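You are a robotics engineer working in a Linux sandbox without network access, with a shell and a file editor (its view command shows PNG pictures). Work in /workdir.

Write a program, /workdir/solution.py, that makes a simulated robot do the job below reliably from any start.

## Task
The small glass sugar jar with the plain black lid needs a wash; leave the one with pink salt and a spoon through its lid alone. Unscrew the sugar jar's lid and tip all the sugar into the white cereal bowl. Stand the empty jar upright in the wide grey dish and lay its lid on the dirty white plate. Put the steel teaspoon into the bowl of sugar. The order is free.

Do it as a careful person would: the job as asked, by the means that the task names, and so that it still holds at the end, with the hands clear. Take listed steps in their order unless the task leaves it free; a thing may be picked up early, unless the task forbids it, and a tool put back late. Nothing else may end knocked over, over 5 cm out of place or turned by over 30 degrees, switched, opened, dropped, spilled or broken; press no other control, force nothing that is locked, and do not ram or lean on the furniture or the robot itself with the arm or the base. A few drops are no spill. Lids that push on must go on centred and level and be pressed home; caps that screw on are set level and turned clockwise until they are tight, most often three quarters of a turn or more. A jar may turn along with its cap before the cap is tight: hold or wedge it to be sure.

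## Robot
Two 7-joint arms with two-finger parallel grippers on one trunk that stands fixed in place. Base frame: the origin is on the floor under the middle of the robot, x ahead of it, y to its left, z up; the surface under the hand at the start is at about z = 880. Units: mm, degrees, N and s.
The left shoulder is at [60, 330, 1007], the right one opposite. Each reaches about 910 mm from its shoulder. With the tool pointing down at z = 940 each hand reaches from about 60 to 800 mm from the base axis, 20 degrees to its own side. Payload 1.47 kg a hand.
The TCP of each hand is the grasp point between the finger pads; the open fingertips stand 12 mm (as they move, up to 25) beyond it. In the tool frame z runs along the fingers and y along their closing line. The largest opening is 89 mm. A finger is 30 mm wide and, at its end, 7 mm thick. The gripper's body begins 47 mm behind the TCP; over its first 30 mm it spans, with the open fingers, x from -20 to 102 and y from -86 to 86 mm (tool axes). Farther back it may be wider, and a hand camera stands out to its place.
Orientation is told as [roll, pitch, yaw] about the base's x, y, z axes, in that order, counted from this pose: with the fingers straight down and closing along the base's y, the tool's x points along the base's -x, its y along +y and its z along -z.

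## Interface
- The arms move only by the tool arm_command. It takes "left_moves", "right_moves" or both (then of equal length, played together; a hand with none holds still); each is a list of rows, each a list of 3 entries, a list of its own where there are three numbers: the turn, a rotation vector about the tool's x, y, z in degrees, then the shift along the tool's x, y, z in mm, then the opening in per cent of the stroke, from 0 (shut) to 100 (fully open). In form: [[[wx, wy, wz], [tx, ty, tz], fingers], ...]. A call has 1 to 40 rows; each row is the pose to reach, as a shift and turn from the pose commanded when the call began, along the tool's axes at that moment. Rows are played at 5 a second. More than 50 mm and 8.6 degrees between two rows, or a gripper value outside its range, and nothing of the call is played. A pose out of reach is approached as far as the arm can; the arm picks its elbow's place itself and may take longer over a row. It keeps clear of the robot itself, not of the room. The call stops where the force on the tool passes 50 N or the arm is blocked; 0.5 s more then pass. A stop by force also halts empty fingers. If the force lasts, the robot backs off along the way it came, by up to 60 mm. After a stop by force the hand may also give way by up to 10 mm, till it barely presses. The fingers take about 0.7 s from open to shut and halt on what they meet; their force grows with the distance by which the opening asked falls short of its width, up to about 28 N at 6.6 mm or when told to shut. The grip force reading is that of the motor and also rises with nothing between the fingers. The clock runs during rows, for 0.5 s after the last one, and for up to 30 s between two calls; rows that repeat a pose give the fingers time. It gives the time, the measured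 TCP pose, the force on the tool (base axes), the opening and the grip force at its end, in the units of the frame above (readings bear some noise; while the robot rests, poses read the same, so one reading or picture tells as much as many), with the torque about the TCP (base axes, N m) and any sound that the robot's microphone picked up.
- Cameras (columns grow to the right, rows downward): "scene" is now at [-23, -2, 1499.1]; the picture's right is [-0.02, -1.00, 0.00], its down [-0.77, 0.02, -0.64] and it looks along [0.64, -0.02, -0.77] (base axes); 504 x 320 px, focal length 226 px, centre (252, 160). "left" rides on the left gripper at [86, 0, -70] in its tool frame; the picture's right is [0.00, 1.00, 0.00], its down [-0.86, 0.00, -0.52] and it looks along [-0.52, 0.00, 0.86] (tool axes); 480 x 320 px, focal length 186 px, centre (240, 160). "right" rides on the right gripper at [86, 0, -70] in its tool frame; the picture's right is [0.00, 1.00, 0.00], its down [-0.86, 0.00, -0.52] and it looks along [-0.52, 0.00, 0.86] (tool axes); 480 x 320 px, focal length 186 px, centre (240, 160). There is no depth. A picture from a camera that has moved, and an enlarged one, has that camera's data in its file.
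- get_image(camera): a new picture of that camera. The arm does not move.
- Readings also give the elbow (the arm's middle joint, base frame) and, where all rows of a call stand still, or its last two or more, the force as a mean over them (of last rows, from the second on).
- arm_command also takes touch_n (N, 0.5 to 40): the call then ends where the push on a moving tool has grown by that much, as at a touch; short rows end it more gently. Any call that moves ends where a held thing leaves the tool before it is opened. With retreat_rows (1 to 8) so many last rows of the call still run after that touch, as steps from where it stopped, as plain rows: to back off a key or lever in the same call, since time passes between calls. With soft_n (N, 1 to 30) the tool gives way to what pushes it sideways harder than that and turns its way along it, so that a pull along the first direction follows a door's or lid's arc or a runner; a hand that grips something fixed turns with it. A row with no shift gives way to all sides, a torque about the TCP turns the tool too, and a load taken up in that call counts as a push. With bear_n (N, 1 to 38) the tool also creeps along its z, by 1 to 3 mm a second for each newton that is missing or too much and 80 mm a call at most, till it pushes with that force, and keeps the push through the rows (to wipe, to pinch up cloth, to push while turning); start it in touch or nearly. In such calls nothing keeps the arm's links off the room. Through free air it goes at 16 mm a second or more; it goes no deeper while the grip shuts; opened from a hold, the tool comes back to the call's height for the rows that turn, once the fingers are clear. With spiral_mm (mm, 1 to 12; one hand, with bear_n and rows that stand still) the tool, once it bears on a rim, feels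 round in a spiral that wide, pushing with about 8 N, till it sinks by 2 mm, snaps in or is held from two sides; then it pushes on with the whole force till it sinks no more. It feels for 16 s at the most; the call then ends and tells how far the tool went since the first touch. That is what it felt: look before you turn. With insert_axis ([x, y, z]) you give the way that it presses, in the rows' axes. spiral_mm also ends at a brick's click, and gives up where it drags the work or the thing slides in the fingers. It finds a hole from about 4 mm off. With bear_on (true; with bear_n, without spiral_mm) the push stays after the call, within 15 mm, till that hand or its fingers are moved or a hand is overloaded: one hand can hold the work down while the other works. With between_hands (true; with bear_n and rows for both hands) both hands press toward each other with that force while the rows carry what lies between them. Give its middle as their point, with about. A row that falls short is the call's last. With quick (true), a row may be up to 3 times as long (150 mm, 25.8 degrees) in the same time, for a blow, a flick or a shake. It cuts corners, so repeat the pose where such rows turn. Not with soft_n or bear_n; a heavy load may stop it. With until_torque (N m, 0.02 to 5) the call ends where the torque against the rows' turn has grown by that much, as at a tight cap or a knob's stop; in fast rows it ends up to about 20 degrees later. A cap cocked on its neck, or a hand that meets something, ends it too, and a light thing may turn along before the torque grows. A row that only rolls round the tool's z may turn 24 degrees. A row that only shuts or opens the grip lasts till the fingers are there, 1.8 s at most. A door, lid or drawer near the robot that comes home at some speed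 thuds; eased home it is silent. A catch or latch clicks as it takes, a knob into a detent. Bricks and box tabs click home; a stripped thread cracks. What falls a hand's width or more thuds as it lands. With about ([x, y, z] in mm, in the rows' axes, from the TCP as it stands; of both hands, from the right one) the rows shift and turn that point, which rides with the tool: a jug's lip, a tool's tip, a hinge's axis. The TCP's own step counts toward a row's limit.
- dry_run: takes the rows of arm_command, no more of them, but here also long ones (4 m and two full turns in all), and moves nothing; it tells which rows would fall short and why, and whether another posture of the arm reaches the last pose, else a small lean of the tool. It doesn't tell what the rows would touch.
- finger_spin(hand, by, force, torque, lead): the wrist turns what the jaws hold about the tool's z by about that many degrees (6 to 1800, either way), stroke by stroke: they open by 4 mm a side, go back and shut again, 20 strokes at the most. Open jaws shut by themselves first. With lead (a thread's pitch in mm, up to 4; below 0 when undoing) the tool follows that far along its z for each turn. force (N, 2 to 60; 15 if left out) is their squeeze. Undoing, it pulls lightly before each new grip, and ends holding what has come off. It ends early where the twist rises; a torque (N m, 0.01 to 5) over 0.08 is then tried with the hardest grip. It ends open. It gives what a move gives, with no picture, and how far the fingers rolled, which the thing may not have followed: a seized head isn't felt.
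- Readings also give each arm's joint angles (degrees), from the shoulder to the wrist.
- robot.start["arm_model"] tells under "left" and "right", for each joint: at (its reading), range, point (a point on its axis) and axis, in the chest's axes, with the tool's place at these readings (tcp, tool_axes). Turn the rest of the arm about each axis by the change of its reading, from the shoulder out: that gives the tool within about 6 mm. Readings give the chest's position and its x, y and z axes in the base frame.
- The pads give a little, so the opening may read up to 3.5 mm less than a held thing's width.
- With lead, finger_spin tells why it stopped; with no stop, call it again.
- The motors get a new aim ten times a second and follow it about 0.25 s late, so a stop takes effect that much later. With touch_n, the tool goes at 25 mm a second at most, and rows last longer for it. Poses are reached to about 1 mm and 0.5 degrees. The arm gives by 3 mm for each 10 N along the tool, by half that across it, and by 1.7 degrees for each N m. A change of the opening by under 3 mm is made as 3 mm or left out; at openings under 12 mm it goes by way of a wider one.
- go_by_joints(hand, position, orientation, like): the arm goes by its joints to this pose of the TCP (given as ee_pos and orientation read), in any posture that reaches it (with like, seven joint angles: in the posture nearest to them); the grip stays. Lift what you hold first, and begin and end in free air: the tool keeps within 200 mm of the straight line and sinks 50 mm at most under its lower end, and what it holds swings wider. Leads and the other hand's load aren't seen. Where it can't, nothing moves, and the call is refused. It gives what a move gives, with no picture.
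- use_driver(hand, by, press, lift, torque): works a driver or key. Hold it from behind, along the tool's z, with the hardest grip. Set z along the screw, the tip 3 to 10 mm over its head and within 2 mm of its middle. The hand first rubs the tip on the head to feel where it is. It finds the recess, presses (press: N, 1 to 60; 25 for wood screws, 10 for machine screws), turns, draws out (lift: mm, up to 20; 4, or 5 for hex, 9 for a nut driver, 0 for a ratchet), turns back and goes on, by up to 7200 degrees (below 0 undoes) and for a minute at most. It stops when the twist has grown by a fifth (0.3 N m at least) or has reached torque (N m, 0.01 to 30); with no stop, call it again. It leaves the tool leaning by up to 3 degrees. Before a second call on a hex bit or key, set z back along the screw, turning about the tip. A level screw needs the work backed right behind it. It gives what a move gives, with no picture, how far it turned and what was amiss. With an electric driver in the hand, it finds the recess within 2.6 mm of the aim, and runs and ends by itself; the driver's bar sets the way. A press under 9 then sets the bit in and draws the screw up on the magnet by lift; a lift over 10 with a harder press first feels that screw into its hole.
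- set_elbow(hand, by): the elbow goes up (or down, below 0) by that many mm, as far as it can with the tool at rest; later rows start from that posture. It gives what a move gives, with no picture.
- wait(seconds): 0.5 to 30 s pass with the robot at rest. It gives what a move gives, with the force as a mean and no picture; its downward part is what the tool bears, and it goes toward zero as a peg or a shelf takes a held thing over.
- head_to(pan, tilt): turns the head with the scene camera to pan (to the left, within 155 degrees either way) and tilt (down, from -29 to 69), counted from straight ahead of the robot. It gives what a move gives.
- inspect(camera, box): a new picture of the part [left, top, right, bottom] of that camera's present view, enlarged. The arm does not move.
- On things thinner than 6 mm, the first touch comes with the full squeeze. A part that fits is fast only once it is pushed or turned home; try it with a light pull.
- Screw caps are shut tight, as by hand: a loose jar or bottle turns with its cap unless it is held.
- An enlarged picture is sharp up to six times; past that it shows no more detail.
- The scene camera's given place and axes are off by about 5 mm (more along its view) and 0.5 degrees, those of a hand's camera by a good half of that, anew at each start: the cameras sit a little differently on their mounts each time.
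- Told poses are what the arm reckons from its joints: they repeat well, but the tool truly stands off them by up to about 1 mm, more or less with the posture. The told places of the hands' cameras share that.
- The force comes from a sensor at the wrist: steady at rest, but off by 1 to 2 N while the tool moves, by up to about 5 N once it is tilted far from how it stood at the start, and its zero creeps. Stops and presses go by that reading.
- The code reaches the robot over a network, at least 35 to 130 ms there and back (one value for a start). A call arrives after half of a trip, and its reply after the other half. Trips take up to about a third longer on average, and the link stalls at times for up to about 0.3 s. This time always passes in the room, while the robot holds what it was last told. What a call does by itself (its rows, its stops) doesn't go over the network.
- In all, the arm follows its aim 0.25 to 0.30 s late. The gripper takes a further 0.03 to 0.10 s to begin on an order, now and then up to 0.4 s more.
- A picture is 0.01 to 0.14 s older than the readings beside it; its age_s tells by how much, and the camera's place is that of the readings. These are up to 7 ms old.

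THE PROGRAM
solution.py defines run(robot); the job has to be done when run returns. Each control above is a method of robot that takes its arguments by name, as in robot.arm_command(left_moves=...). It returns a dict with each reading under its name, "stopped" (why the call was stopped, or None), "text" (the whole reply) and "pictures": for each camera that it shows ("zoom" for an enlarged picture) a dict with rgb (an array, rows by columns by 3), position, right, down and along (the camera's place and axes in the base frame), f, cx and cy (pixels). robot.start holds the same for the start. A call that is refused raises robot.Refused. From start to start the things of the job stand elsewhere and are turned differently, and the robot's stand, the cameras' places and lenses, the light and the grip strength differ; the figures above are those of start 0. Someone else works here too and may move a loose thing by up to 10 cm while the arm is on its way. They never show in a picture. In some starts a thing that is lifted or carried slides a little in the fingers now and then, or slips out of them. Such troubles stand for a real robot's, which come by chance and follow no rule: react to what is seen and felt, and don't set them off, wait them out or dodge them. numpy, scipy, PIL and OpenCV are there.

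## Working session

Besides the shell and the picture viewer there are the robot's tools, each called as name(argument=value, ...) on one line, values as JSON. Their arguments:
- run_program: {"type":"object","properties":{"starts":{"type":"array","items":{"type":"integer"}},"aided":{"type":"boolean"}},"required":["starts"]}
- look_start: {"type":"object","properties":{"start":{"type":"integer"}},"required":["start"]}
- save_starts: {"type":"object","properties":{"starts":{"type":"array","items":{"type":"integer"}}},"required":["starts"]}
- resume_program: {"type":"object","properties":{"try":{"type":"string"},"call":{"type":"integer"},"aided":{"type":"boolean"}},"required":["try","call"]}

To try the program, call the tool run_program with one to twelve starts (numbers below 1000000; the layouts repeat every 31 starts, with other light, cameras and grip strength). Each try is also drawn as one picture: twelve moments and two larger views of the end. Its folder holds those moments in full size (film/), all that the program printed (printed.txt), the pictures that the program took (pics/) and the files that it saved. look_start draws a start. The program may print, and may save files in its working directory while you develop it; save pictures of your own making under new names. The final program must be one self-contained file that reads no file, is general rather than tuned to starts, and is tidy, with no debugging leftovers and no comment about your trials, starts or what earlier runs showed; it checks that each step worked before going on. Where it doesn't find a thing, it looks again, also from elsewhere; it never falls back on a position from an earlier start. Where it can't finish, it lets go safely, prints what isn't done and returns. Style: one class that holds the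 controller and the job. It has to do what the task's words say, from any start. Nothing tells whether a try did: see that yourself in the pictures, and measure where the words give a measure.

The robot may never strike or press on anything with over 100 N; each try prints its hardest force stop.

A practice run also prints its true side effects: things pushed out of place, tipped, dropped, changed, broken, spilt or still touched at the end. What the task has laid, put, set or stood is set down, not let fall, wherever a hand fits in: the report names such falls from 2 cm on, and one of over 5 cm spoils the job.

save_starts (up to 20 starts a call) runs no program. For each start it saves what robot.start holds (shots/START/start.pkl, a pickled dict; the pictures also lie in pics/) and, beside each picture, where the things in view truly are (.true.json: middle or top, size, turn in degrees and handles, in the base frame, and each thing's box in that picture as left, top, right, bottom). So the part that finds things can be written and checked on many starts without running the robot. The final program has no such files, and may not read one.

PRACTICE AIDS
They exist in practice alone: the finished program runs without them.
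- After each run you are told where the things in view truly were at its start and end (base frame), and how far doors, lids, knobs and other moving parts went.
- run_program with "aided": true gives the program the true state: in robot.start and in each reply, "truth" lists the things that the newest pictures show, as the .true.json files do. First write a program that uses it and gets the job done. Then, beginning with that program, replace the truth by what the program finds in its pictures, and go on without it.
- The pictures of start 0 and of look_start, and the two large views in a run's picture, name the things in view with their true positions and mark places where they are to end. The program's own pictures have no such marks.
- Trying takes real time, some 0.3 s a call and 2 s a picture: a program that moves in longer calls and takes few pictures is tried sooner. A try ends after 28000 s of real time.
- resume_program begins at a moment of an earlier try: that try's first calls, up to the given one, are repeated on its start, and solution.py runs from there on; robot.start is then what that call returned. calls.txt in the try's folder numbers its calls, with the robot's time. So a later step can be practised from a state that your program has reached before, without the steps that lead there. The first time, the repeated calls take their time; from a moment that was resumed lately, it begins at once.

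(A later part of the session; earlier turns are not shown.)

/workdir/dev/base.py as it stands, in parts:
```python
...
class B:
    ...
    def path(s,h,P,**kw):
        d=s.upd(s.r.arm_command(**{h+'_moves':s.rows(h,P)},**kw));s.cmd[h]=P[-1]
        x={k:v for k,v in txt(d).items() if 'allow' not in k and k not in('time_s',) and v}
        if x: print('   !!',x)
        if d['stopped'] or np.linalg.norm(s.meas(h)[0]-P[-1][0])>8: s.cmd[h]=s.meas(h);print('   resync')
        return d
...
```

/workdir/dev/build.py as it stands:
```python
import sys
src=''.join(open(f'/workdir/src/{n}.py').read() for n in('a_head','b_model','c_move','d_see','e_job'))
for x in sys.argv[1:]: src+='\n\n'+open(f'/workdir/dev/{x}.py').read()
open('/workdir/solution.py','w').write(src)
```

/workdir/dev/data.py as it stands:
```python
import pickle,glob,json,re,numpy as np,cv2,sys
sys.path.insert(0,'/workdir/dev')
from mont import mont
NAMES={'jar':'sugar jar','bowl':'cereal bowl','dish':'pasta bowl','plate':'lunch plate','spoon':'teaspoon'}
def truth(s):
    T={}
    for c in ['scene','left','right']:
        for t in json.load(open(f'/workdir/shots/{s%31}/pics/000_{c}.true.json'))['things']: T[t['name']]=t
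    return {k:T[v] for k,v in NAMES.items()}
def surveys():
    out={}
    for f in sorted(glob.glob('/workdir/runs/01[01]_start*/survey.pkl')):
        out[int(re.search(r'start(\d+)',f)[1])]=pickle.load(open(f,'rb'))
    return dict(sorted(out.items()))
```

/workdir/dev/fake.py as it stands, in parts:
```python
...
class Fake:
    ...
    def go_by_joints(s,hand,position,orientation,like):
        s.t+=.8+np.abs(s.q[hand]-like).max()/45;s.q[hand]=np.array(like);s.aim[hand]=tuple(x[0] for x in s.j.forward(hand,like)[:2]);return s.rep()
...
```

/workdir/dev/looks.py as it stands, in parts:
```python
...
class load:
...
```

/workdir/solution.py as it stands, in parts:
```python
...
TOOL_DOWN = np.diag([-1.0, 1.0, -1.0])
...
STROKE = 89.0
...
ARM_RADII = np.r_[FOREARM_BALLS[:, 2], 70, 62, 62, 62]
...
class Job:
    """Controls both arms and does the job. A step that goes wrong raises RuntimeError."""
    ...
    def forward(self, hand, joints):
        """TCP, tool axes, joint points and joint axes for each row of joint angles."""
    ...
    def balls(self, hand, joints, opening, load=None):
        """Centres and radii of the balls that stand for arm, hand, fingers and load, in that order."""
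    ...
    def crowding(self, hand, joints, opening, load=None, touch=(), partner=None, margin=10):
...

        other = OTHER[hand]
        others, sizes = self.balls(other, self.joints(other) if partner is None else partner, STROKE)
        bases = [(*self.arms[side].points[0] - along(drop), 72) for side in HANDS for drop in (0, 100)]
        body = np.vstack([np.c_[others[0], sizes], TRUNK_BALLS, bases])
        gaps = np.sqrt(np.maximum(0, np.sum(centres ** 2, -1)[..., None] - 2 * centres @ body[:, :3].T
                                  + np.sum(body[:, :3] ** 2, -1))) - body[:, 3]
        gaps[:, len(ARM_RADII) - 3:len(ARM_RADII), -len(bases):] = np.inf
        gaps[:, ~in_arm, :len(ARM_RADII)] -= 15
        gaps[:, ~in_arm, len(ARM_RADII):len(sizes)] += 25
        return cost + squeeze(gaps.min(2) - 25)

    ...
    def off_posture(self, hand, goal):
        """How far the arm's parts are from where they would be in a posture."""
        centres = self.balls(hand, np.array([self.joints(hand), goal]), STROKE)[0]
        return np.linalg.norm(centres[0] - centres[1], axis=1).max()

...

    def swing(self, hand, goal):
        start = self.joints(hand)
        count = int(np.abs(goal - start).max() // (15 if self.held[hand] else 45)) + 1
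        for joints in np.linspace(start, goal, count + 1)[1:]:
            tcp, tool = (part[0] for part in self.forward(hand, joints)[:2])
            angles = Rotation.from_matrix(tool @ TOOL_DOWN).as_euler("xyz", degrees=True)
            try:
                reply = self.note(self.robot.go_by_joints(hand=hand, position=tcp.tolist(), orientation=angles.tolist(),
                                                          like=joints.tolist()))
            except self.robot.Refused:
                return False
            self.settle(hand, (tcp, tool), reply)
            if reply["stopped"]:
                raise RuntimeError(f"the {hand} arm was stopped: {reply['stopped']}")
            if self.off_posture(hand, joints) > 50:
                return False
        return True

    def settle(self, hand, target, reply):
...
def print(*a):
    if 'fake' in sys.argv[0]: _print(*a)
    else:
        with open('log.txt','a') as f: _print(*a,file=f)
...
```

```bash
cd /workdir; grep -n "swing\|route\|Trouble" runs/026_start89/log.txt | cut -c1-200 | head -50
```

```text
1:      route left 3 [52, 52, 52] worst 22 at 0/36 0.0
3:      route right 3 [31, 31, 31] worst 22 at 0/36 9.6
5:      route left 3 [31, 31, 31] worst 22 at 0/36 16.6
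6:      route left 3 [31, 31, 31] worst 22 at 0/36 22.1
7:      route right 3 [31, 31, 31] worst 22 at 0/36 27.3
8:      route right 3 [31, 31, 31] worst 22 at 0/36 32.3
17:      route right 1 [104] worst 0 at 0/12 37.4
18:!! swing failed right [-43.9, -15.0, -2.3, 92.0, 65.5, 127.3, -94.6] [58.7, 24.1, -5.2, 95.3, 146.1, 23.2, -148.3] 
19:      route right 1 [104] worst 0 at 0/12 37.4
20:!! swing failed right [-43.9, -15.0, -2.3, 92.0, 65.5, 127.3, -94.6] [58.7, 24.1, -5.2, 95.3, 146.1, 23.2, -148.3] 
21:      route right 1 [104] worst 0 at 0/12 37.4
22:!! swing failed right [-43.9, -15.0, -2.3, 92.0, 65.5, 127.3, -94.6] [58.7, 24.1, -5.2, 95.3, 146.1, 23.2, -148.3] 
24:      route right 1 [103] worst 0 at 0/12 37.4
25:!! swing failed right [-43.9, -15.0, -2.3, 92.0, 65.5, 127.3, -94.6] [46.0, 25.3, 8.3, 94.1, 135.9, 23.9, -145.2] 
26:      route right 1 [103] worst 0 at 0/12 37.4
27:!! swing failed right [-43.9, -15.0, -2.3, 92.0, 65.5, 127.3, -94.6] [46.0, 25.3, 8.3, 94.1, 135.9, 23.9, -145.2] 
28:      route right 1 [103] worst 0 at 0/12 37.4
29:!! swing failed right [-43.9, -15.0, -2.3, 92.0, 65.5, 127.3, -94.6] [46.0, 25.3, 8.3, 94.1, 135.9, 23.9, -145.2] 
31:      route right 1 [118] worst 0 at 0/12 37.4
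32:!! swing failed right [-43.9, -15.0, -2.3, 92.0, 65.5, 127.3, -94.6] [74.2, 25.4, -24.2, 97.3, 142.0, 28.6, -137.9] 
33:      route right 1 [118] worst 0 at 0/12 37.4
34:!! swing failed right [-43.9, -15.0, -2.3, 92.0, 65.5, 127.3, -94.6] [74.2, 25.4, -24.2, 97.3, 142.0, 28.6, -137.9] 
35:      route right 1 [118] worst 0 at 0/12 37.4
36:!! swing failed right [-43.9, -15.0, -2.3, 92.0, 65.5, 127.3, -94.6] [74.2, 25.4, -24.2, 97.3, 142.0, 28.6, -137.9] 
38:      route right 1 [100] worst 0 at 0/12 37.4
39:!! swing failed right [-43.9, -15.0, -2.3, 92.0, 65.5, 127.3, -94.6] [56.9, 25.3, -6.8, 95.5, 128.8, 31.5, -134.6] 
40:      route right 1 [100] worst 0 at 0/12 37.4
41:!! swing failed right [-43.9, -15.0, -2.3, 92.0, 65.5, 127.3, -94.6] [56.9, 25.3, -6.8, 95.5, 128.8, 31.5, -134.6] 
42:      route right 1 [100] worst 0 at 0/12 37.4
43:!! swing failed right [-43.9, -15.0, -2.3, 92.0, 65.5, 127.3, -94.6] [56.9, 25.3, -6.8, 95.5, 128.8, 31.5, -134.6] 
45:      route right 1 [103] worst 0 at 0/12 37.4
46:!! swing failed right [-43.9, -15.0, -2.3, 92.0, 65.5, 127.3, -94.6] [33.6, 26.6, 21.8, 94.1, 127.6, 23.7, -143.8] 
47:      route right 1 [103] worst 0 at 0/12 37.4
48:!! swing failed right [-43.9, -15.0, -2.3, 92.0, 65.5, 127.3, -94.6] [33.6, 26.6, 21.8, 94.1, 127.6, 23.7, -143.8] 
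49:      route right 1 [103] worst 0 at 0/12 37.4
50:!! swing failed right [-43.9, -15.0, -2.3, 92.0, 65.5, 127.3, -94.6] [33.6, 26.6, 21.8, 94.1, 127.6, 23.7, -143.8] 
52:      route right 1 [130] worst 0 at 0/12 37.4
53:!! swing failed right [-43.9, -15.0, -2.3, 92.0, 65.5, 127.3, -94.6] [87.1, 27.0, -39.2, 100.0, 143.9, 31.3, -133.6] 
54:      route right 1 [130] worst 0 at 0/12 37.4
55:!! swing failed right [-43.9, -15.0, -2.3, 92.0, 65.5, 127.3, -94.6] [87.1, 27.0, -39.2, 100.0, 143.9, 31.3, -133.6] 
56:      route right 1 [130] worst 0 at 0/12 37.4
57:!! swing failed right [-43.9, -15.0, -2.3, 92.0, 65.5, 127.3, -94.6] [87.1, 27.0, -39.2, 100.0, 143.9, 31.3, -133.6] 
58:Trouble: the right hand did not get to the jar.
69:      route right 1 [104] worst 0 at 0/12 52.6
82:      route left 1 [113] worst 0 at 0/12 70.9
111:      route left 1 [72] worst 0 at 0/12 115.2
120:      route right 1 [104] worst 0 at 0/12 122.3
122:      route left 1 [38] worst 0 at 0/12 134.4
157:      route left 1 [120] worst 0 at 0/12 197.7
171:      route left 1 [76] worst 0 at 0/12 204.7
```

```bash
cd /workdir; sed -n 20,36p runs/026_start89/calls.txt | cut -c1-330; sed -n 58,84p runs/026_start89/log.txt | cut -c1-200; for r in 017 018 019 026; do for d in runs/${r}_start*; do n=$(grep -c "swing failed" $d/log.txt); m=$(grep -c "!! swing failed" $d/log.txt); echo -n "${d##*/}:$n/$m "; done; echo; done
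```

```text
20 22.2 s get_image
21 24.2 s go_by_joints
22 25.7 s go_by_joints
23 27.3 s go_by_joints
24 29.3 s go_by_joints
25 30.7 s go_by_joints
26 32.3 s go_by_joints
27 32.4 s get_image
28 34.4 s go_by_joints
29 35.9 s go_by_joints
30 37.4 s go_by_joints
31 42.6 s get_image
32 50.6 s arm_command
33 51.5 s arm_command
34 52.6 s head_to
35 52.7 s get_image
36 53.0 s inspect
Trouble: the right hand did not get to the jar.
    50.6 release right [373.8, -342.4, 1340.0] F [0.7, -0.2, -0.3] T [0.08, 0.04, 0.09] w 88.8 0.1 
    51.5 release left [283.5, 550.4, 1339.8] F [-0.1, -0.3, 0.0] T [-0.04, -0.04, -0.05] w 88.8 0.0 
      find 4 bowl survey [240.2, 540.0, 880.0]  score 1.05 shown 1.81 off 3.2 0.1s
      find 5 dish survey [831.3, 41.3, 880.0]  score 1.06 shown 3.00 off 1.3 0.1s
      find 6 plate survey [345.6, 783.8, 880.0]  score 0.83 shown 1.25 off 4.3 0.1s
      find 7 jar survey [506.6, 331.9, 880.0]  score 1.28 shown 3.00 off 2.0 0.0s
      plan plan_side right cost 6.8 [79.9, 63.4] [33, 48, 27, 80, 120, 27, -150] 0.3s
      plan plan_twist left cost 3.2 [-46.1, 91.9, 0.5] [-77, -19, 67, 113, 18, 75, 19] 0.5s
      plan plan_lid left cost 1.3 [39.7, 1.2, 0.2, 16.7, 6.8] [-98, 21, 45, 108, -17, 57, -7] 1.2s
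      plan plan_side right cost 4.5 [78.8, 52.2] [30, 49, 31, 79, 122, 24, -153] 0.3s
      route right 1 [104] worst 0 at 0/12 52.6
    63.5 approach right [496.2, 276.6, 1046.2] F [0.9, -0.5, -0.7] T [0.15, 0.0, 0.13] w 88.8 0.0 
      find 8 jar unscrew/hold_jar/approach [502.9, 330.5, 880.0]  score 1.29 shown 2.35 off 3.9 0.0s
      use jar/r:5 [78.8, 52.2] [30, 49, 31, 79, 122, 24, -153]
    65.2 close_in right [498.2, 293.4, 1010.4] F [0.6, -0.6, -0.4] T [0.1, -0.01, 0.1] w 88.8 0.0 
      find 9 jar unscrew/hold_jar/close_in [501.1, 330.3, 880.0]  score 1.06 shown 1.00 off 1.8 0.0s
    66.7 close_in right [500.6, 310.2, 973.6] F [0.7, -0.6, -0.5] T [0.11, 0.01, 0.12] w 88.8 0.1 
      find 10 jar unscrew/hold_jar/close_in [501.0, 328.8, 880.0]  score 1.03 shown 1.00 off 2.6 0.0s
    68.1 close_in right [502.3, 326.4, 936.1] F [0.9, -0.4, -0.3] T [0.08, 0.0, 0.13] w 88.8 0.2 
      find 11 jar unscrew/hold_jar/close_in [501.7, 332.6, 880.0]  score 1.03 shown 1.00 off 2.5 0.0s
    69.1 hold_jar right [502.5, 326.1, 936.3] F [0.7, -0.4, -0.5] T [0.1, -0.01, 0.1] w 88.8 0.1 
    70.9 grip right [502.8, 325.9, 936.4] F [1.0, -0.4, -0.2] T [0.08, 0.04, 0.11] w 65.1 28.4 
      plan plan_twist left cost 2.9 [-45.5, 91.8, 3.5] [-76, -20, 67, 114, 19, 75, 17] 0.6s
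      route left 1 [113] worst 0 at 0/12 70.9
    79.0 approach left [500.1, 330.3, 1090.8] F [-0.2, -0.2, -0.1] T [0.01, -0.03, -0.01] w 88.8 0.1 
      use None/l:3 [-45.5, 91.8, 3.5] [-76, -20, 67, 114, 19, 75, 17]
017_start32:1/0 017_start33:1/0 017_start35:1/0 017_start36:1/0 017_start43:4/0 017_start44:0/0 017_start47:1/0 017_start48:0/0 017_start49:0/0 017_start50:1/0 017_start51:0/0 017_start55:9/8 
018_start62:0/0 018_start63:0/0 018_start64:0/0 018_start65:0/0 018_start66:0/0 018_start67:0/0 018_start68:0/0 018_start69:0/0 018_start70:0/0 018_start71:0/0 018_start72:0/0 018_start73:0/0 
019_start48:0/0 019_start67:0/0 019_start70:0/0 019_start74:0/0 019_start75:0/0 019_start76:0/0 019_start77:0/0 019_start78:0/0 019_start79:0/0 019_start80:0/0 019_start81:0/0 019_start82:0/0 
026_start100:0/0 026_start83:0/0 026_start84:0/0 026_start85:0/0 026_start86:0/0 026_start87:36/36 026_start88:0/0 026_start89:18/18 026_start90:0/0 026_start91:0/0 026_start92:0/0 026_start99:0/0 
```

```bash
cd /workdir; cat dev/res.py; cat dev/res.txt; cp solution.py /tmp/solution_log.py
cat > dev/exp87.py <<'EOF'
def run(robot):
    import pickle
    st=dict(robot.start)
    for k in ('left_joint angles','right_joint angles','left_ee_pos','left_orientation','text'): print(k,st.get(k))
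    old=pickle.load(open('/workdir/runs/026_start87/looks.pkl','rb'))['start']
    class R: pass
    r=R(); r.start={**old,**st,'pictures':{}}; r.start['arm_model']=old['arm_model']
    job=Job(r); job.robot=robot
    hand='left'
    for joints in ([-8.5, 41.6, 99.1, 87.1, -41.5, 98.2, 15.7],[-8.5, 41.6, 99.1, 87.1, -41.5, 98.2, 15.7]):
        joints=np.array(joints)
        tcp, tool = (part[0] for part in job.forward(hand, joints)[:2])
        angles = Rotation.from_matrix(tool @ TOOL_DOWN).as_euler("xyz", degrees=True)
        print('goal',tcp.round(),angles.round())
        try:
            d=robot.go_by_joints(hand=hand, position=tcp.tolist(), orientation=angles.tolist(), like=joints.tolist())
            print(d['text'][:1200])
        except robot.Refused as e: print('refused',e)
EOF
python dev/build.py exp87
```

```text
RES=eval(open('/workdir/dev/res.txt').read())
_run0=run
class _R:
    def __init__(s,r):
        s.r=r;d=pickle.load(open(f'/workdir/runs/{RES[0]}/looks.pkl','rb'))['start']
        now=r.wait(seconds=0.5);s.start={**d,**now,'arm_model':d['arm_model'],'pictures':{},'head pan, tilt':d['head pan, tilt']}
    def __getattr__(s,k): return getattr(s.r,k)
_jr=Job.run
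def _jr2(s):
    for h in HANDS: s.opening[h]=s.state[h+'_width']
    s.opened=RES[1].get('opened',False)
    s.back_off();s.survey();s.__dict__.update(RES[1]);_jr(s)
Job.run=_jr2
def run(robot): _run0(_R(robot))
('019_start67',dict(opened=True,poured=True,pours=1))
```

resume_program(try="026_start87", call=53)

```text
start 87: the program ran to its end; ended at 69 s after 2 calls; force stops 0; side effects: sugar jar is still touched; picture: runs/027_start87/film.png
truly, at the start (base frame, mm): sugar jar middle [332.0, -95.0, 932.0], turned 75.0 degrees; cereal bowl middle [535.0, 68.0, 914.0], turned 17.0 degrees; pasta bowl middle [420.0, -320.0, 902.0], turned -90.0 degrees; sugar jar lid middle [332.0, -95.0, 981.0], turned 75.0 degrees; lunch plate middle [655.0, 300.0, 890.0], turned -90.0 degrees; teaspoon middle [631.0, -69.0, 887.0], turned -14.0 degrees; lid middle [580.0, 438.0, 996.0], turned -60.0 degrees
truly, at the end (base frame, mm): sugar jar middle [331.0, -96.0, 932.0], turned 74.0 degrees; cereal bowl middle [535.0, 68.0, 914.0], turned 17.0 degrees; pasta bowl middle [420.0, -320.0, 902.0], turned -90.0 degrees; sugar jar lid middle [331.0, -96.0, 981.0], turned 74.0 degrees; lunch plate middle [655.0, 300.0, 890.0], turned -90.0 degrees; teaspoon middle [631.0, -69.0, 887.0], turned -14.0 degrees; tea drawer middle [519.0, 100.0, 754.0], slid to 0.0 (shut 0.0, open 420.0); mug middle [822.0, -10.0, 927.0], turned 105.0 degrees; sponge middle [600.0, -305.0, 896.0]; kettle switch middle [793.0, 162.0, 918.0], turned to 0.0 degrees (shut 0.0, open 14.0); dish brush middle [675.0, -228.0, 900.0], turned 1.0 degrees; latte mug middle [825.0, -125.0, 947.0], turned -75.0 degrees; cutlery drawer middle [517.0, -400.0, 752.0], slid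 to 0.0 (shut 0.0, open 420.0); kettle lid middle [891.0, 214.0, 1095.0], turned to -0.0 degrees (shut 0.0, open 82.0); kettle middle [890.0, 186.0, 994.0], turned -90.0 degrees; lid middle [580.0, 438.0, 996.0], turned -60.0 degrees
truly, parts that move: cutlery drawer slides from 0 (shut) to 420 (open) mm: 0 at the start, 0 to 0 on the way, 0 at the end; tea drawer slides from 0 (shut) to 420 (open) mm: 0 at the start, 0 to 0 on the way, 0 at the end; toaster lever slides from 0 (shut) to 76 (open) mm: -0 at the start, -0 to -0 on the way, -0 at the end; kettle switch turns from 0 (shut) to 14 (open) degrees: 0 at the start, 0 to 0 on the way, 0 at the end; kettle lid turns from 0 (shut) to 82 (open) degrees: -0 at the start, -0 to -0 on the way, -0 at the end
left_joint angles [-16.1, 38.7, 81.6, 77.3, -41.9, 95.3, 14.8]
right_joint angles [28.7, 21.2, 53.1, 130.6, -64.7, 112.3, 156.7]
left_ee_pos [519.2, 11.9, 1072.4]
left_orientation [-3.5, 0.3, 135.6]
text time_s: 68.4
left_ee_pos: [519.2, 11.9, 1072.4]
left_orientation: [-3.5, 0.3, 135.6]
left_ft_force: [0.0, 0.1, -0.3]
left_ft_torque: [-0.01, -0.02, 0.0]
left_width: 88.8
left_grip_force: 0.0
left_joint angles: [-16.1, 38.7, 81.6, 77.3, -41.9, 95.3, 14.8]
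left_elbow: [255.9, 333.0, 1231.0]
right_ee_pos: [327.8, -93.7, 936.7]
right_orientation: [1.0, 80.1, 137.3]
right_ft_force: [-0.5, 0.9, 0.8]
right_ft_torque: [0.03, 0.05, -0.02]
right_width: 65.6
right_grip_force: 27.0
right_joint angles: [28.7, 21.2, 53.1, 130.6, -64.7, 112.3, 156.7]
right_elbow: [158.9, -227.9, 1269.1]
chest position: [0.1, -0.1, 1007.1]
chest axes: [[1.0, 0.0, -0.0001], [0.0, 1.0, 0.0], [0.0001, 0.0, 1.0]]
head pan, tilt: [0.8, 48.1]
goal [ 331.  -96. 1091.] [ -0.   0. 109.]
refused it found no way there; nothing moved
goal [ 331.  -96. 1091.] [ -0.   0. 109.]
refused it found no way there; nothing moved
```

```bash
cd /workdir; python dev/build.py; cat > /tmp/gap.py <<'EOF'
import sys,pickle,glob,re
sys.path.insert(0,'/workdir')
from solution import *
def mk(run):
    old=pickle.load(open(f'/workdir/runs/{run}/looks.pkl','rb'))
    class R: pass
    r=R(); r.start={**old['start'],'pictures':{}}
    return Job(r),old
names=['w0','w1','f.2','f.4','f.6','f.8','f1','elbow','u.9','u.6','u.3']+[f'h{i}' for i in range(12)]+[f'fi{i}' for i in range(10)]
def gaps(job,ql,qr,n=4):
    a,ra=job.balls('left',np.array(ql),STROKE);b,rb=job.balls('right',np.array(qr),STROKE)
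    g=np.linalg.norm(a[0][:,None]-b[0][None],axis=2)-ra[:,None]-rb[None]
    out=[]
    for nm,ia,ib in (('arm-arm',slice(0,11),slice(0,11)),('Larm-Rhand',slice(0,11),slice(11,None)),('Lhand-Rarm',slice(11,None),slice(0,11)),('hand-hand',slice(11,None),slice(11,None))):
        s=g[ia,ib];i,j=np.unravel_index(s.argmin(),s.shape);out.append(f'{nm} {names[ia][i]}-{names[ib][j]} {s.min():.0f}')
    return '; '.join(out)
job,old=mk('026_start87')
qr=[28.7, 21.2, 53.1, 130.6, -64.7, 112.3, 156.7]
for ql in ([-8.5, 41.6, 99.1, 87.1, -41.5, 98.2, 15.7],[-3.0, 56.2, 109.8, 85.3, -55.8, 109.0, 23.6],[11.7, 79.9, 133.2, 84.7, -81.1, 133.4, 41.6],[-16.1, 38.7, 81.6, 77.3, -41.9, 95.3, 14.8],[-1.6, 82.6, 123.4, 69.0, -70.5, 128.3, 44.0],[-8.9, 55.7, 100.4, 85.0, -61.0, 108.3, 26.6],[-7.2, 61.9, 106.9, 80.3, -65.0, 104.6, 27.9]):
    print(ql,gaps(job,ql,qr),job.forward('left',np.array(ql))[0].round())
print()
for d in sorted(glob.glob('/workdir/runs/01[89]_start*')+glob.glob('/workdir/runs/026_start*')):
    run=d.split('/')[-1];job,old=mk(run)
    for L in old['looked']:
        if L.get('where')=='unscrew' and L['name']=='jar':
            st=old['pics'][L['ids'][0]]['state']
            print(run,gaps(job,st['left_joint angles'],st['right_joint angles']))
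EOF
python /tmp/gap.py
```

```text
[-8.5, 41.6, 99.1, 87.1, -41.5, 98.2, 15.7] arm-arm w0-f.8 85; Larm-Rhand u.3-h11 160; Lhand-Rarm fi4-f.6 48; hand-hand fi1-h7 38 [[ 331.  -96. 1091.]]
[-3.0, 56.2, 109.8, 85.3, -55.8, 109.0, 23.6] arm-arm w0-f.8 94; Larm-Rhand u.3-h11 150; Lhand-Rarm fi4-f.6 49; hand-hand fi1-h7 38 [[ 331.  -97. 1091.]]
[11.7, 79.9, 133.2, 84.7, -81.1, 133.4, 41.6] arm-arm elbow-w1 93; Larm-Rhand u.3-h11 122; Lhand-Rarm fi4-f.6 50; hand-hand fi1-h7 39 [[ 326.  -91. 1091.]]
[-16.1, 38.7, 81.6, 77.3, -41.9, 95.3, 14.8] arm-arm u.3-w1 159; Larm-Rhand u.3-h11 168; Lhand-Rarm fi4-f.4 220; hand-hand fi1-fi5 152 [[ 519.   12. 1073.]]
[-1.6, 82.6, 123.4, 69.0, -70.5, 128.3, 44.0] arm-arm u.3-w1 146; Larm-Rhand u.3-h11 141; Lhand-Rarm fi4-f.4 195; hand-hand fi1-fi5 79 [[ 451.  -23. 1024.]]
[-8.9, 55.7, 100.4, 85.0, -61.0, 108.3, 26.6] arm-arm w0-f.4 144; Larm-Rhand u.3-h11 157; Lhand-Rarm fi4-f.4 147; hand-hand fi1-fi5 64 [[ 435.  -43. 1037.]]
[-7.2, 61.9, 106.9, 80.3, -65.0, 104.6, 27.9] arm-arm u.3-w1 150; Larm-Rhand u.3-h11 154; Lhand-Rarm fi4-f.4 162; hand-hand fi1-fi5 106 [[ 448.  -82. 1065.]]

018_start62 arm-arm w0-f.2 162; Larm-Rhand w0-h7 166; Lhand-Rarm fi4-w1 123; hand-hand fi2-h7 9
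018_start63 arm-arm w0-f.2 124; Larm-Rhand w0-h7 158; Lhand-Rarm fi4-f.2 121; hand-hand fi2-h7 14
018_start64 arm-arm w0-f.4 87; Larm-Rhand w0-h7 157; Lhand-Rarm fi4-f.4 87; hand-hand fi2-h7 12
018_start65 arm-arm w0-f.4 198; Larm-Rhand w0-h7 176; Lhand-Rarm fi3-w0 132; hand-hand fi2-h7 12
018_start66 arm-arm w1-w0 179; Larm-Rhand w1-fi4 133; Lhand-Rarm h7-w0 164; hand-hand h7-fi2 16
018_start67 arm-arm w0-f.4 124; Larm-Rhand w0-h7 158; Lhand-Rarm fi4-f.2 118; hand-hand fi2-h7 12
018_start68 arm-arm w0-f.4 67; Larm-Rhand w0-h7 160; Lhand-Rarm fi4-f.4 73; hand-hand fi2-h7 15
018_start69 arm-arm f.4-f.2 108; Larm-Rhand w0-h7 158; Lhand-Rarm fi4-f.2 115; hand-hand fi2-h7 13
018_start70 arm-arm w0-f.4 192; Larm-Rhand w0-h7 173; Lhand-Rarm fi3-w0 134; hand-hand fi2-h7 14
018_start71 arm-arm w0-f.4 107; Larm-Rhand w0-h7 158; Lhand-Rarm fi4-f.4 117; hand-hand fi2-h7 13
018_start72 arm-arm f.4-f.2 92; Larm-Rhand w0-h7 157; Lhand-Rarm fi4-f.2 105; hand-hand fi2-h7 14
018_start73 arm-arm w0-f.4 115; Larm-Rhand w0-h7 158; Lhand-Rarm fi4-f.2 129; hand-hand fi2-h7 18
019_start48 arm-arm w0-f.4 83; Larm-Rhand w0-h7 157; Lhand-Rarm fi4-f.4 102; hand-hand fi2-h7 13
019_start67 arm-arm w0-f.4 122; Larm-Rhand w0-h7 159; Lhand-Rarm fi4-f.2 117; hand-hand fi2-h7 13
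019_start70 arm-arm w0-f.4 198; Larm-Rhand w0-h7 176; Lhand-Rarm fi3-w0 137; hand-hand fi2-h7 15
019_start74 arm-arm w0-f.4 81; Larm-Rhand w0-h7 158; Lhand-Rarm fi4-f.4 99; hand-hand fi2-h7 13
019_start75 arm-arm w0-f.4 99; Larm-Rhand w0-h7 158; Lhand-Rarm fi4-f.4 113; hand-hand fi2-h7 13
019_start76 arm-arm w0-f.4 64; Larm-Rhand w0-h7 158; Lhand-Rarm fi4-f.4 85; hand-hand fi2-h7 14
019_start77 arm-arm w0-f.4 94; Larm-Rhand w0-h7 158; Lhand-Rarm fi4-f.4 106; hand-hand fi2-h7 14
019_start78 arm-arm w0-w0 215; Larm-Rhand w0-h7 174; Lhand-Rarm fi3-w0 141; hand-hand fi2-h7 11
019_start79 arm-arm w0-f.4 83; Larm-Rhand w0-h7 157; Lhand-Rarm fi4-f.4 102; hand-hand fi2-h7 14
019_start80 arm-arm w0-f.4 110; Larm-Rhand w0-h7 159; Lhand-Rarm fi4-f.2 124; hand-hand fi2-h7 13
019_start81 arm-arm w0-f.4 100; Larm-Rhand w0-h7 159; Lhand-Rarm fi4-f.4 109; hand-hand fi2-h7 13
019_start82 arm-arm w0-w0 213; Larm-Rhand w0-h7 173; Lhand-Rarm fi3-w0 144; hand-hand fi2-h7 13
026_start100 arm-arm f.4-f.2 106; Larm-Rhand w0-h7 158; Lhand-Rarm fi4-f.2 116; hand-hand fi2-h7 13
026_start83 arm-arm w0-f.4 66; Larm-Rhand u.3-h11 143; Lhand-Rarm fi4-f.4 83; hand-hand fi2-h7 18
026_start84 arm-arm w0-f.4 76; Larm-Rhand w0-h7 157; Lhand-Rarm fi4-f.4 94; hand-hand fi2-h7 14
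026_start85 arm-arm w0-f.4 103; Larm-Rhand w0-h7 158; Lhand-Rarm fi4-f.4 106; hand-hand fi2-h7 13
026_start86 arm-arm f.4-f.2 93; Larm-Rhand w0-h7 158; Lhand-Rarm fi4-f.4 86; hand-hand fi2-h7 12
026_start87 arm-arm w0-f.4 97; Larm-Rhand w0-h7 159; Lhand-Rarm fi4-f.4 109; hand-hand fi2-h7 15
026_start88 arm-arm w0-f.4 105; Larm-Rhand w0-h7 159; Lhand-Rarm fi4-f.2 117; hand-hand fi2-h7 12
026_start89 arm-arm w0-w0 195; Larm-Rhand w0-h7 168; Lhand-Rarm fi3-w0 134; hand-hand fi2-h7 13
026_start90 arm-arm w0-f.4 92; Larm-Rhand w0-h7 158; Lhand-Rarm fi4-f.4 98; hand-hand fi2-h7 12
026_start91 arm-arm f.6-f.2 103; Larm-Rhand w0-h7 157; Lhand-Rarm fi4-w1 124; hand-hand fi2-h7 14
026_start92 arm-arm w0-f.4 194; Larm-Rhand w0-h7 174; Lhand-Rarm fi3-w0 138; hand-hand fi2-h7 14
026_start99 arm-arm w0-f.4 64; Larm-Rhand w0-h7 159; Lhand-Rarm fi4-f.4 71; hand-hand fi2-h7 17
```

```bash
cd /workdir; cat > dev/exp89.py <<'EOF'
def run(robot):
    import pickle
    st=dict(robot.start)
    old=pickle.load(open('/workdir/runs/026_start89/looks.pkl','rb'))['start']
    class R: pass
    r=R(); r.start={**old,**st,'pictures':{}}; r.start['arm_model']=old['arm_model']
    job=Job(r); job.robot=robot
    hand='right'
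    q0=np.array([-43.9, -15.0, -2.3, 92.0, 65.5, 127.3, -94.6]);q1=np.array([58.7, 24.1, -5.2, 95.3, 146.1, 23.2, -148.3])
    a=q0+(q1-q0)/3
    b=a.copy();b[1]=-6
    c=a.copy();c[1]=5
    for joints in (a,b,q0,c,q0,q0+(q1-q0)/4,q0+(q1-q0)/2):
        joints=np.array(joints)
        tcp, tool = (part[0] for part in job.forward(hand, joints)[:2])
        angles = Rotation.from_matrix(tool @ TOOL_DOWN).as_euler("xyz", degrees=True)
        print('goal',joints.round(),tcp.round(),angles.round())
        try:
            d=robot.go_by_joints(hand=hand, position=tcp.tolist(), orientation=angles.tolist(), like=joints.tolist())
            print(d['right_joint angles'],d['right_ee_pos'])
        except robot.Refused as e: print('refused',e)
EOF
python dev/build.py exp89
```

```text
(no output)
```

resume_program(try="026_start89", call=31)

```text
start 89: the program ran to its end; ended at 51 s after 7 calls; force stops 0; side effects: none; picture: runs/028_start89/film.png
truly, at the start (base frame, mm): sugar jar middle [505.0, 329.0, 932.0], turned -43.0 degrees; cereal bowl middle [242.0, 537.0, 914.0], turned 136.0 degrees; pasta bowl middle [832.0, 38.0, 902.0], turned 97.0 degrees; sugar jar lid middle [505.0, 329.0, 981.0], turned -43.0 degrees; lunch plate middle [357.0, 781.0, 890.0], turned -45.0 degrees; teaspoon middle [667.0, 507.0, 887.0], turned -33.0 degrees
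truly, at the end (base frame, mm): sugar jar middle [505.0, 329.0, 932.0], turned -43.0 degrees; cereal bowl middle [242.0, 537.0, 914.0], turned 136.0 degrees; pasta bowl middle [832.0, 38.0, 902.0], turned 97.0 degrees; sugar jar lid middle [505.0, 329.0, 981.0], turned -43.0 degrees; lunch plate middle [357.0, 781.0, 890.0], turned -45.0 degrees; teaspoon middle [667.0, 507.0, 887.0], turned -33.0 degrees
goal [ -10.   -2.   -3.   93.   92.   93. -112.] [ 556. -189. 1382.] [97. 68. -4.]
refused it found no way there; nothing moved
goal [ -10.   -6.   -3.   93.   92.   93. -112.] [ 529. -184. 1414.] [96. 64. -5.]
[-10.1, -5.9, -3.0, 92.9, 92.3, 92.8, -112.1] [528.3, -184.3, 1414.0]
goal [-44. -15.  -2.  92.  66. 127. -95.] [ 374. -343. 1341.] [  1.  63. -99.]
[-40.7, -14.9, -4.8, 92.0, 65.0, 126.7, -94.4] [373.7, -343.8, 1340.6]
goal [ -10.    5.   -3.   93.   92.   93. -112.] [ 597. -196. 1323.] [100.  75.  -1.]
[-10.0, 5.1, -3.2, 92.8, 92.2, 92.9, -112.3] [597.0, -196.8, 1323.5]
goal [-44. -15.  -2.  92.  66. 127. -95.] [ 374. -343. 1341.] [  1.  63. -99.]
[-40.7, -15.0, -4.5, 92.0, 64.9, 126.5, -94.5] [374.5, -342.5, 1340.1]
goal [ -18.   -5.   -3.   93.   86.  101. -108.] [ 517. -235. 1378.] [ 77.  70. -22.]
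refused it found no way there; nothing moved
goal [   7.    5.   -4.   94.  106.   75. -121.] [ 614.  -81. 1362.] [124.  67.  18.]
refused it found no way there; nothing moved
```

```bash
cd /workdir; cat > dev/exp89.py <<'EOF'
def run(robot):
    import pickle
    st=dict(robot.start)
    old=pickle.load(open('/workdir/runs/026_start89/looks.pkl','rb'))['start']
    class R: pass
    r=R(); r.start={**old,**st,'pictures':{}}; r.start['arm_model']=old['arm_model']
    job=Job(r); job.robot=robot
    hand='right'
    q0=np.array([-43.9, -15.0, -2.3, 92.0, 65.5, 127.3, -94.6]);q1=np.array([58.7, 24.1, -5.2, 95.3, 146.1, 23.2, -148.3])
    def go(joints):
        tcp, tool = (part[0] for part in job.forward(hand, joints)[:2])
        angles = Rotation.from_matrix(tool @ TOOL_DOWN).as_euler("xyz", degrees=True)
        try:
            d=robot.go_by_joints(hand=hand, position=tcp.tolist(), orientation=angles.tolist(), like=joints.tolist())
            return '%4.0f'%np.abs(np.array(d['right_joint angles'])-joints).max()
        except robot.Refused as e: return ' ref'
    for f in (.2,.25,.33,.42,.5,.6,.67):
        line=[]
        for j2 in (-14,-10,-7,-4,-1,2,5,8,11,14):
            a=q0+(q1-q0)*f;a[1]=j2
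            r=go(a);line.append(r)
            if r!=' ref':
                b=go(q0);line[-1]+='/'+b.strip().ljust(3)
            else: line[-1]+='    '
        print('%.2f'%f,*line)
EOF
python dev/build.py exp89
```

```text
(no output)
```

resume_program(try="026_start89", call=31)

```text
start 89: the program ran to its end; ended at 222 s after 114 calls; force stops 0; side effects: none; picture: runs/029_start89/film.png
truly, at the start (base frame, mm): sugar jar middle [505.0, 329.0, 932.0], turned -43.0 degrees; cereal bowl middle [242.0, 537.0, 914.0], turned 136.0 degrees; pasta bowl middle [832.0, 38.0, 902.0], turned 97.0 degrees; sugar jar lid middle [505.0, 329.0, 981.0], turned -43.0 degrees; lunch plate middle [357.0, 781.0, 890.0], turned -45.0 degrees; teaspoon middle [667.0, 507.0, 887.0], turned -33.0 degrees
truly, at the end (base frame, mm): sugar jar middle [505.0, 329.0, 932.0], turned -43.0 degrees; cereal bowl middle [242.0, 537.0, 914.0], turned 136.0 degrees; pasta bowl middle [832.0, 38.0, 902.0], turned 97.0 degrees; sugar jar lid middle [505.0, 329.0, 981.0], turned -43.0 degrees; lunch plate middle [357.0, 781.0, 890.0], turned -45.0 degrees; teaspoon middle [667.0, 507.0, 887.0], turned -33.0 degrees
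0.20    2/3      1/3      0/3    ref      ref        7/6      5/3      7/6      4/3      1/3  
0.25    1/3      1/2      0/3    ref      ref       10/3     10/6      0/2      1/3      1/3  
0.33    2/4      1/3      0/3    ref      ref      ref        1/3      0/3      1/3      1/3  
0.42    1/3      0/3      0/3    ref      ref      ref      ref        2/3      0/3      1/3  
0.50    0/3      4/3      1/3    ref      ref      ref      ref      ref        4/3      2/3  
0.60    0/3      3/3      2/3    ref      ref      ref      ref      ref        2/3      2/3  
0.67    1/3      1/3      2/3    ref      ref      ref      ref      ref        3/4      1/4
```

```bash
cd /workdir; cp -r src src_026; python - <<'EOF'
import re
def sub(fn,pairs):
    p=f'/workdir/src/{fn}.py';s=open(p).read()
    for a,b in pairs:
        assert s.count(a)==1,(fn,a,s.count(a))
        s=s.replace(a,b)
    open(p,'w').write(s)
sub('b_model',[
("gaps[:, ~in_arm, :len(ARM_RADII)] -= 15","gaps[:, ~in_arm, :len(ARM_RADII)] -= 30"),
])
sub('c_move',[
('''    def swing(self, hand, goal):
        start = self.joints(hand)
        count''','''    def swing(self, hand, goal):
        """Go straight through joint space; one step that the robot refuses may be left out. Says if it got there."""
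        start, skipped = self.joints(hand), False
        count'''),
('''            except self.robot.Refused:
                return False
''','''            except self.robot.Refused:
                if skipped:
                    return False
                skipped = True
                continue
'''),
('''            if self.off_posture(hand, joints) > 50:
                return False
        return True
''','''            if self.off_posture(hand, joints) > 50:
                return False
        return self.off_posture(hand, goal) <= 50
'''),
])
EOF
python dev/build.py; awk 'length>120{print FILENAME":"FNR": "length}' src/*.py; python - <<'EOF'
import ast
t=ast.parse(open('/workdir/solution.py').read())
print([n.name for n in ast.walk(t) if isinstance(n,ast.FunctionDef) and not ast.get_docstring(n)])
EOF
cat dev/fake.py | head -70
```

```text
src/a_head.py:68: 123
src/b_model.py:105: 123
src/b_model.py:113: 126
src/b_model.py:120: 124
src/b_model.py:155: 132
src/c_move.py:27: 123
src/d_see.py:29: 123
src/d_see.py:51: 122
src/d_see.py:90: 127
src/d_see.py:118: 127
src/d_see.py:218: 124
src/e_job.py:15: 125
src/e_job.py:53: 127
src/e_job.py:137: 125
src/e_job.py:407: 123
['cheapest', 'run', '__init__', 'arm_model', 'note', 'pose', 'joints', 'force', 'rows', 'shift', 'grip', 'release', 'sample', 'toward', 'lid_load', 'lift_jar', 'stand_jar', 'dish_floor', 'carry_jar', 'unscrew', 'lay_lid', 'fetch_lid', 'fetch_open_jar', 'pour', 'shake', 'put_jar_in_dish', 'fetch_spoon', 'dip_spoon', 'undone', 'run', 'squeeze', 'course', 'cost', 'stand_out', 'around', 'script', 'script', 'script', 'place', 'script', 'script', 'script', 'best_grip', 'best_pinch']
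"""kinematic stand-in for checking the planner offline"""
import sys,pickle,json,io,contextlib,time,traceback;sys.path[:0]=['/workdir','/workdir/dev']
import numpy as np
import solution as S
from types import SimpleNamespace as NS
from data import truth,NAMES
class Fake:
    class Refused(Exception): pass
    def __init__(s,n):
        s.n=n;s.start=pickle.load(open(f'/workdir/shots/{n}/start.pkl','rb'));s.T=truth(n);s.start['truth']=list(s.T.values())
        s.j=S.Job(s);s.q={h:s.j.joints(h) for h in S.HANDS};s.aim=dict(s.j.aim);s.w={h:89 for h in S.HANDS};s.t=0;s.k=0
    def rep(s,stop=None):
        d={'stopped':stop,'time_s':round(s.t,1)}
        for h in S.HANDS:
            p,R=[x[0] for x in s.j.forward(h,s.q[h])[:2]]
            d.update({h+'_ee_pos':p.round(1).tolist(),h+'_orientation':S.Rotation.from_matrix(R@S.TOOL_DOWN).as_euler('xyz',degrees=True).tolist(),h+'_joint angles':s.q[h].tolist(),h+'_width':s.w[h],h+'_ft_force':[0,0,0]})
        return d
    def go_by_joints(s,hand,position,orientation,like):
        s.t+=.8+np.abs(s.q[hand]-like).max()/45;s.q[hand]=np.array(like);s.aim[hand]=tuple(x[0] for x in s.j.forward(hand,like)[:2]);return s.rep()
    def dry_run(s,**k): return {}
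    def head_to(s,**k): return s.rep()
    def arm_command(s,touch_n=None,**k):
        (h,rows),=k.items();h=h[:-6];p0,R0=s.aim[h]
        for w,t,g in rows:
            s.aim[h]=(p0+R0@t,R0@S.turn(np.array(w,float)));s.q[h]=s.j.inverse(h,s.q[h][None],s.aim[h],4)[0];s.t+=.2
            s.w[h]=g*.89 if g else (6 if s.w[h]<40 else 66)
        s.t+=.6
        return s.rep('touch' if touch_n else None)
def snap(j,*a,**k): return None
S.Job.handle_in_bowl=lambda *a:1;S.Job.grains_in_jar=lambda *a:0
def find(j,name,views,centre,span):
    t=j.robot.T.get(name);p=j.at[name] if name in j.at else np.array(t['centre'][:2]+[880.])
    return NS(score=1,place=p.copy(),heading=t['yaw'] if t else 0,doubt=3,shown=1)
_mc=S.Job.map_clutter
def map_clutter(j,views):
    import glob,cv2
    fs=[f for f in sorted(glob.glob('/workdir/runs/*/looks.pkl')) if int(f.split('_start')[1].split('/')[0])%31==j.robot.n%31]
    if not fs: return _mc(j,j.first_views)
    from looks import load
    L=load(fs[-1]);ids=L.looked[0]['ids'];_mc(j,[L.view(i) for i in range(max(ids)+2)])
S.Job.snap=snap;S.Job.find=find;S.Job.map_clutter=map_clutter
if __name__=='__main__':
    for n in map(int,sys.argv[1:]):
        r=Fake(n);buf=io.StringIO();t=time.time();err=''
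        with contextlib.redirect_stdout(buf):
            try: r.job=S.Job(r);r.job.run()
            except Exception as e: err=repr(e);traceback.print_exc(file=buf)
        open(f'/tmp/fake{n}.txt','w').write(buf.getvalue())
        L=buf.getvalue().split('\n');used=[]
        for i,l in enumerate(L):
            if l.strip().startswith('plan'): last=l.split()
            if l.strip().startswith('use'): used.append(l.split()[1])
            if 'Trouble' in l: used.append(l)
        print(n,'cpu %.0f'%(time.time()-t),'t %.0f'%r.t,err,' '.join(used),flush=True)
```

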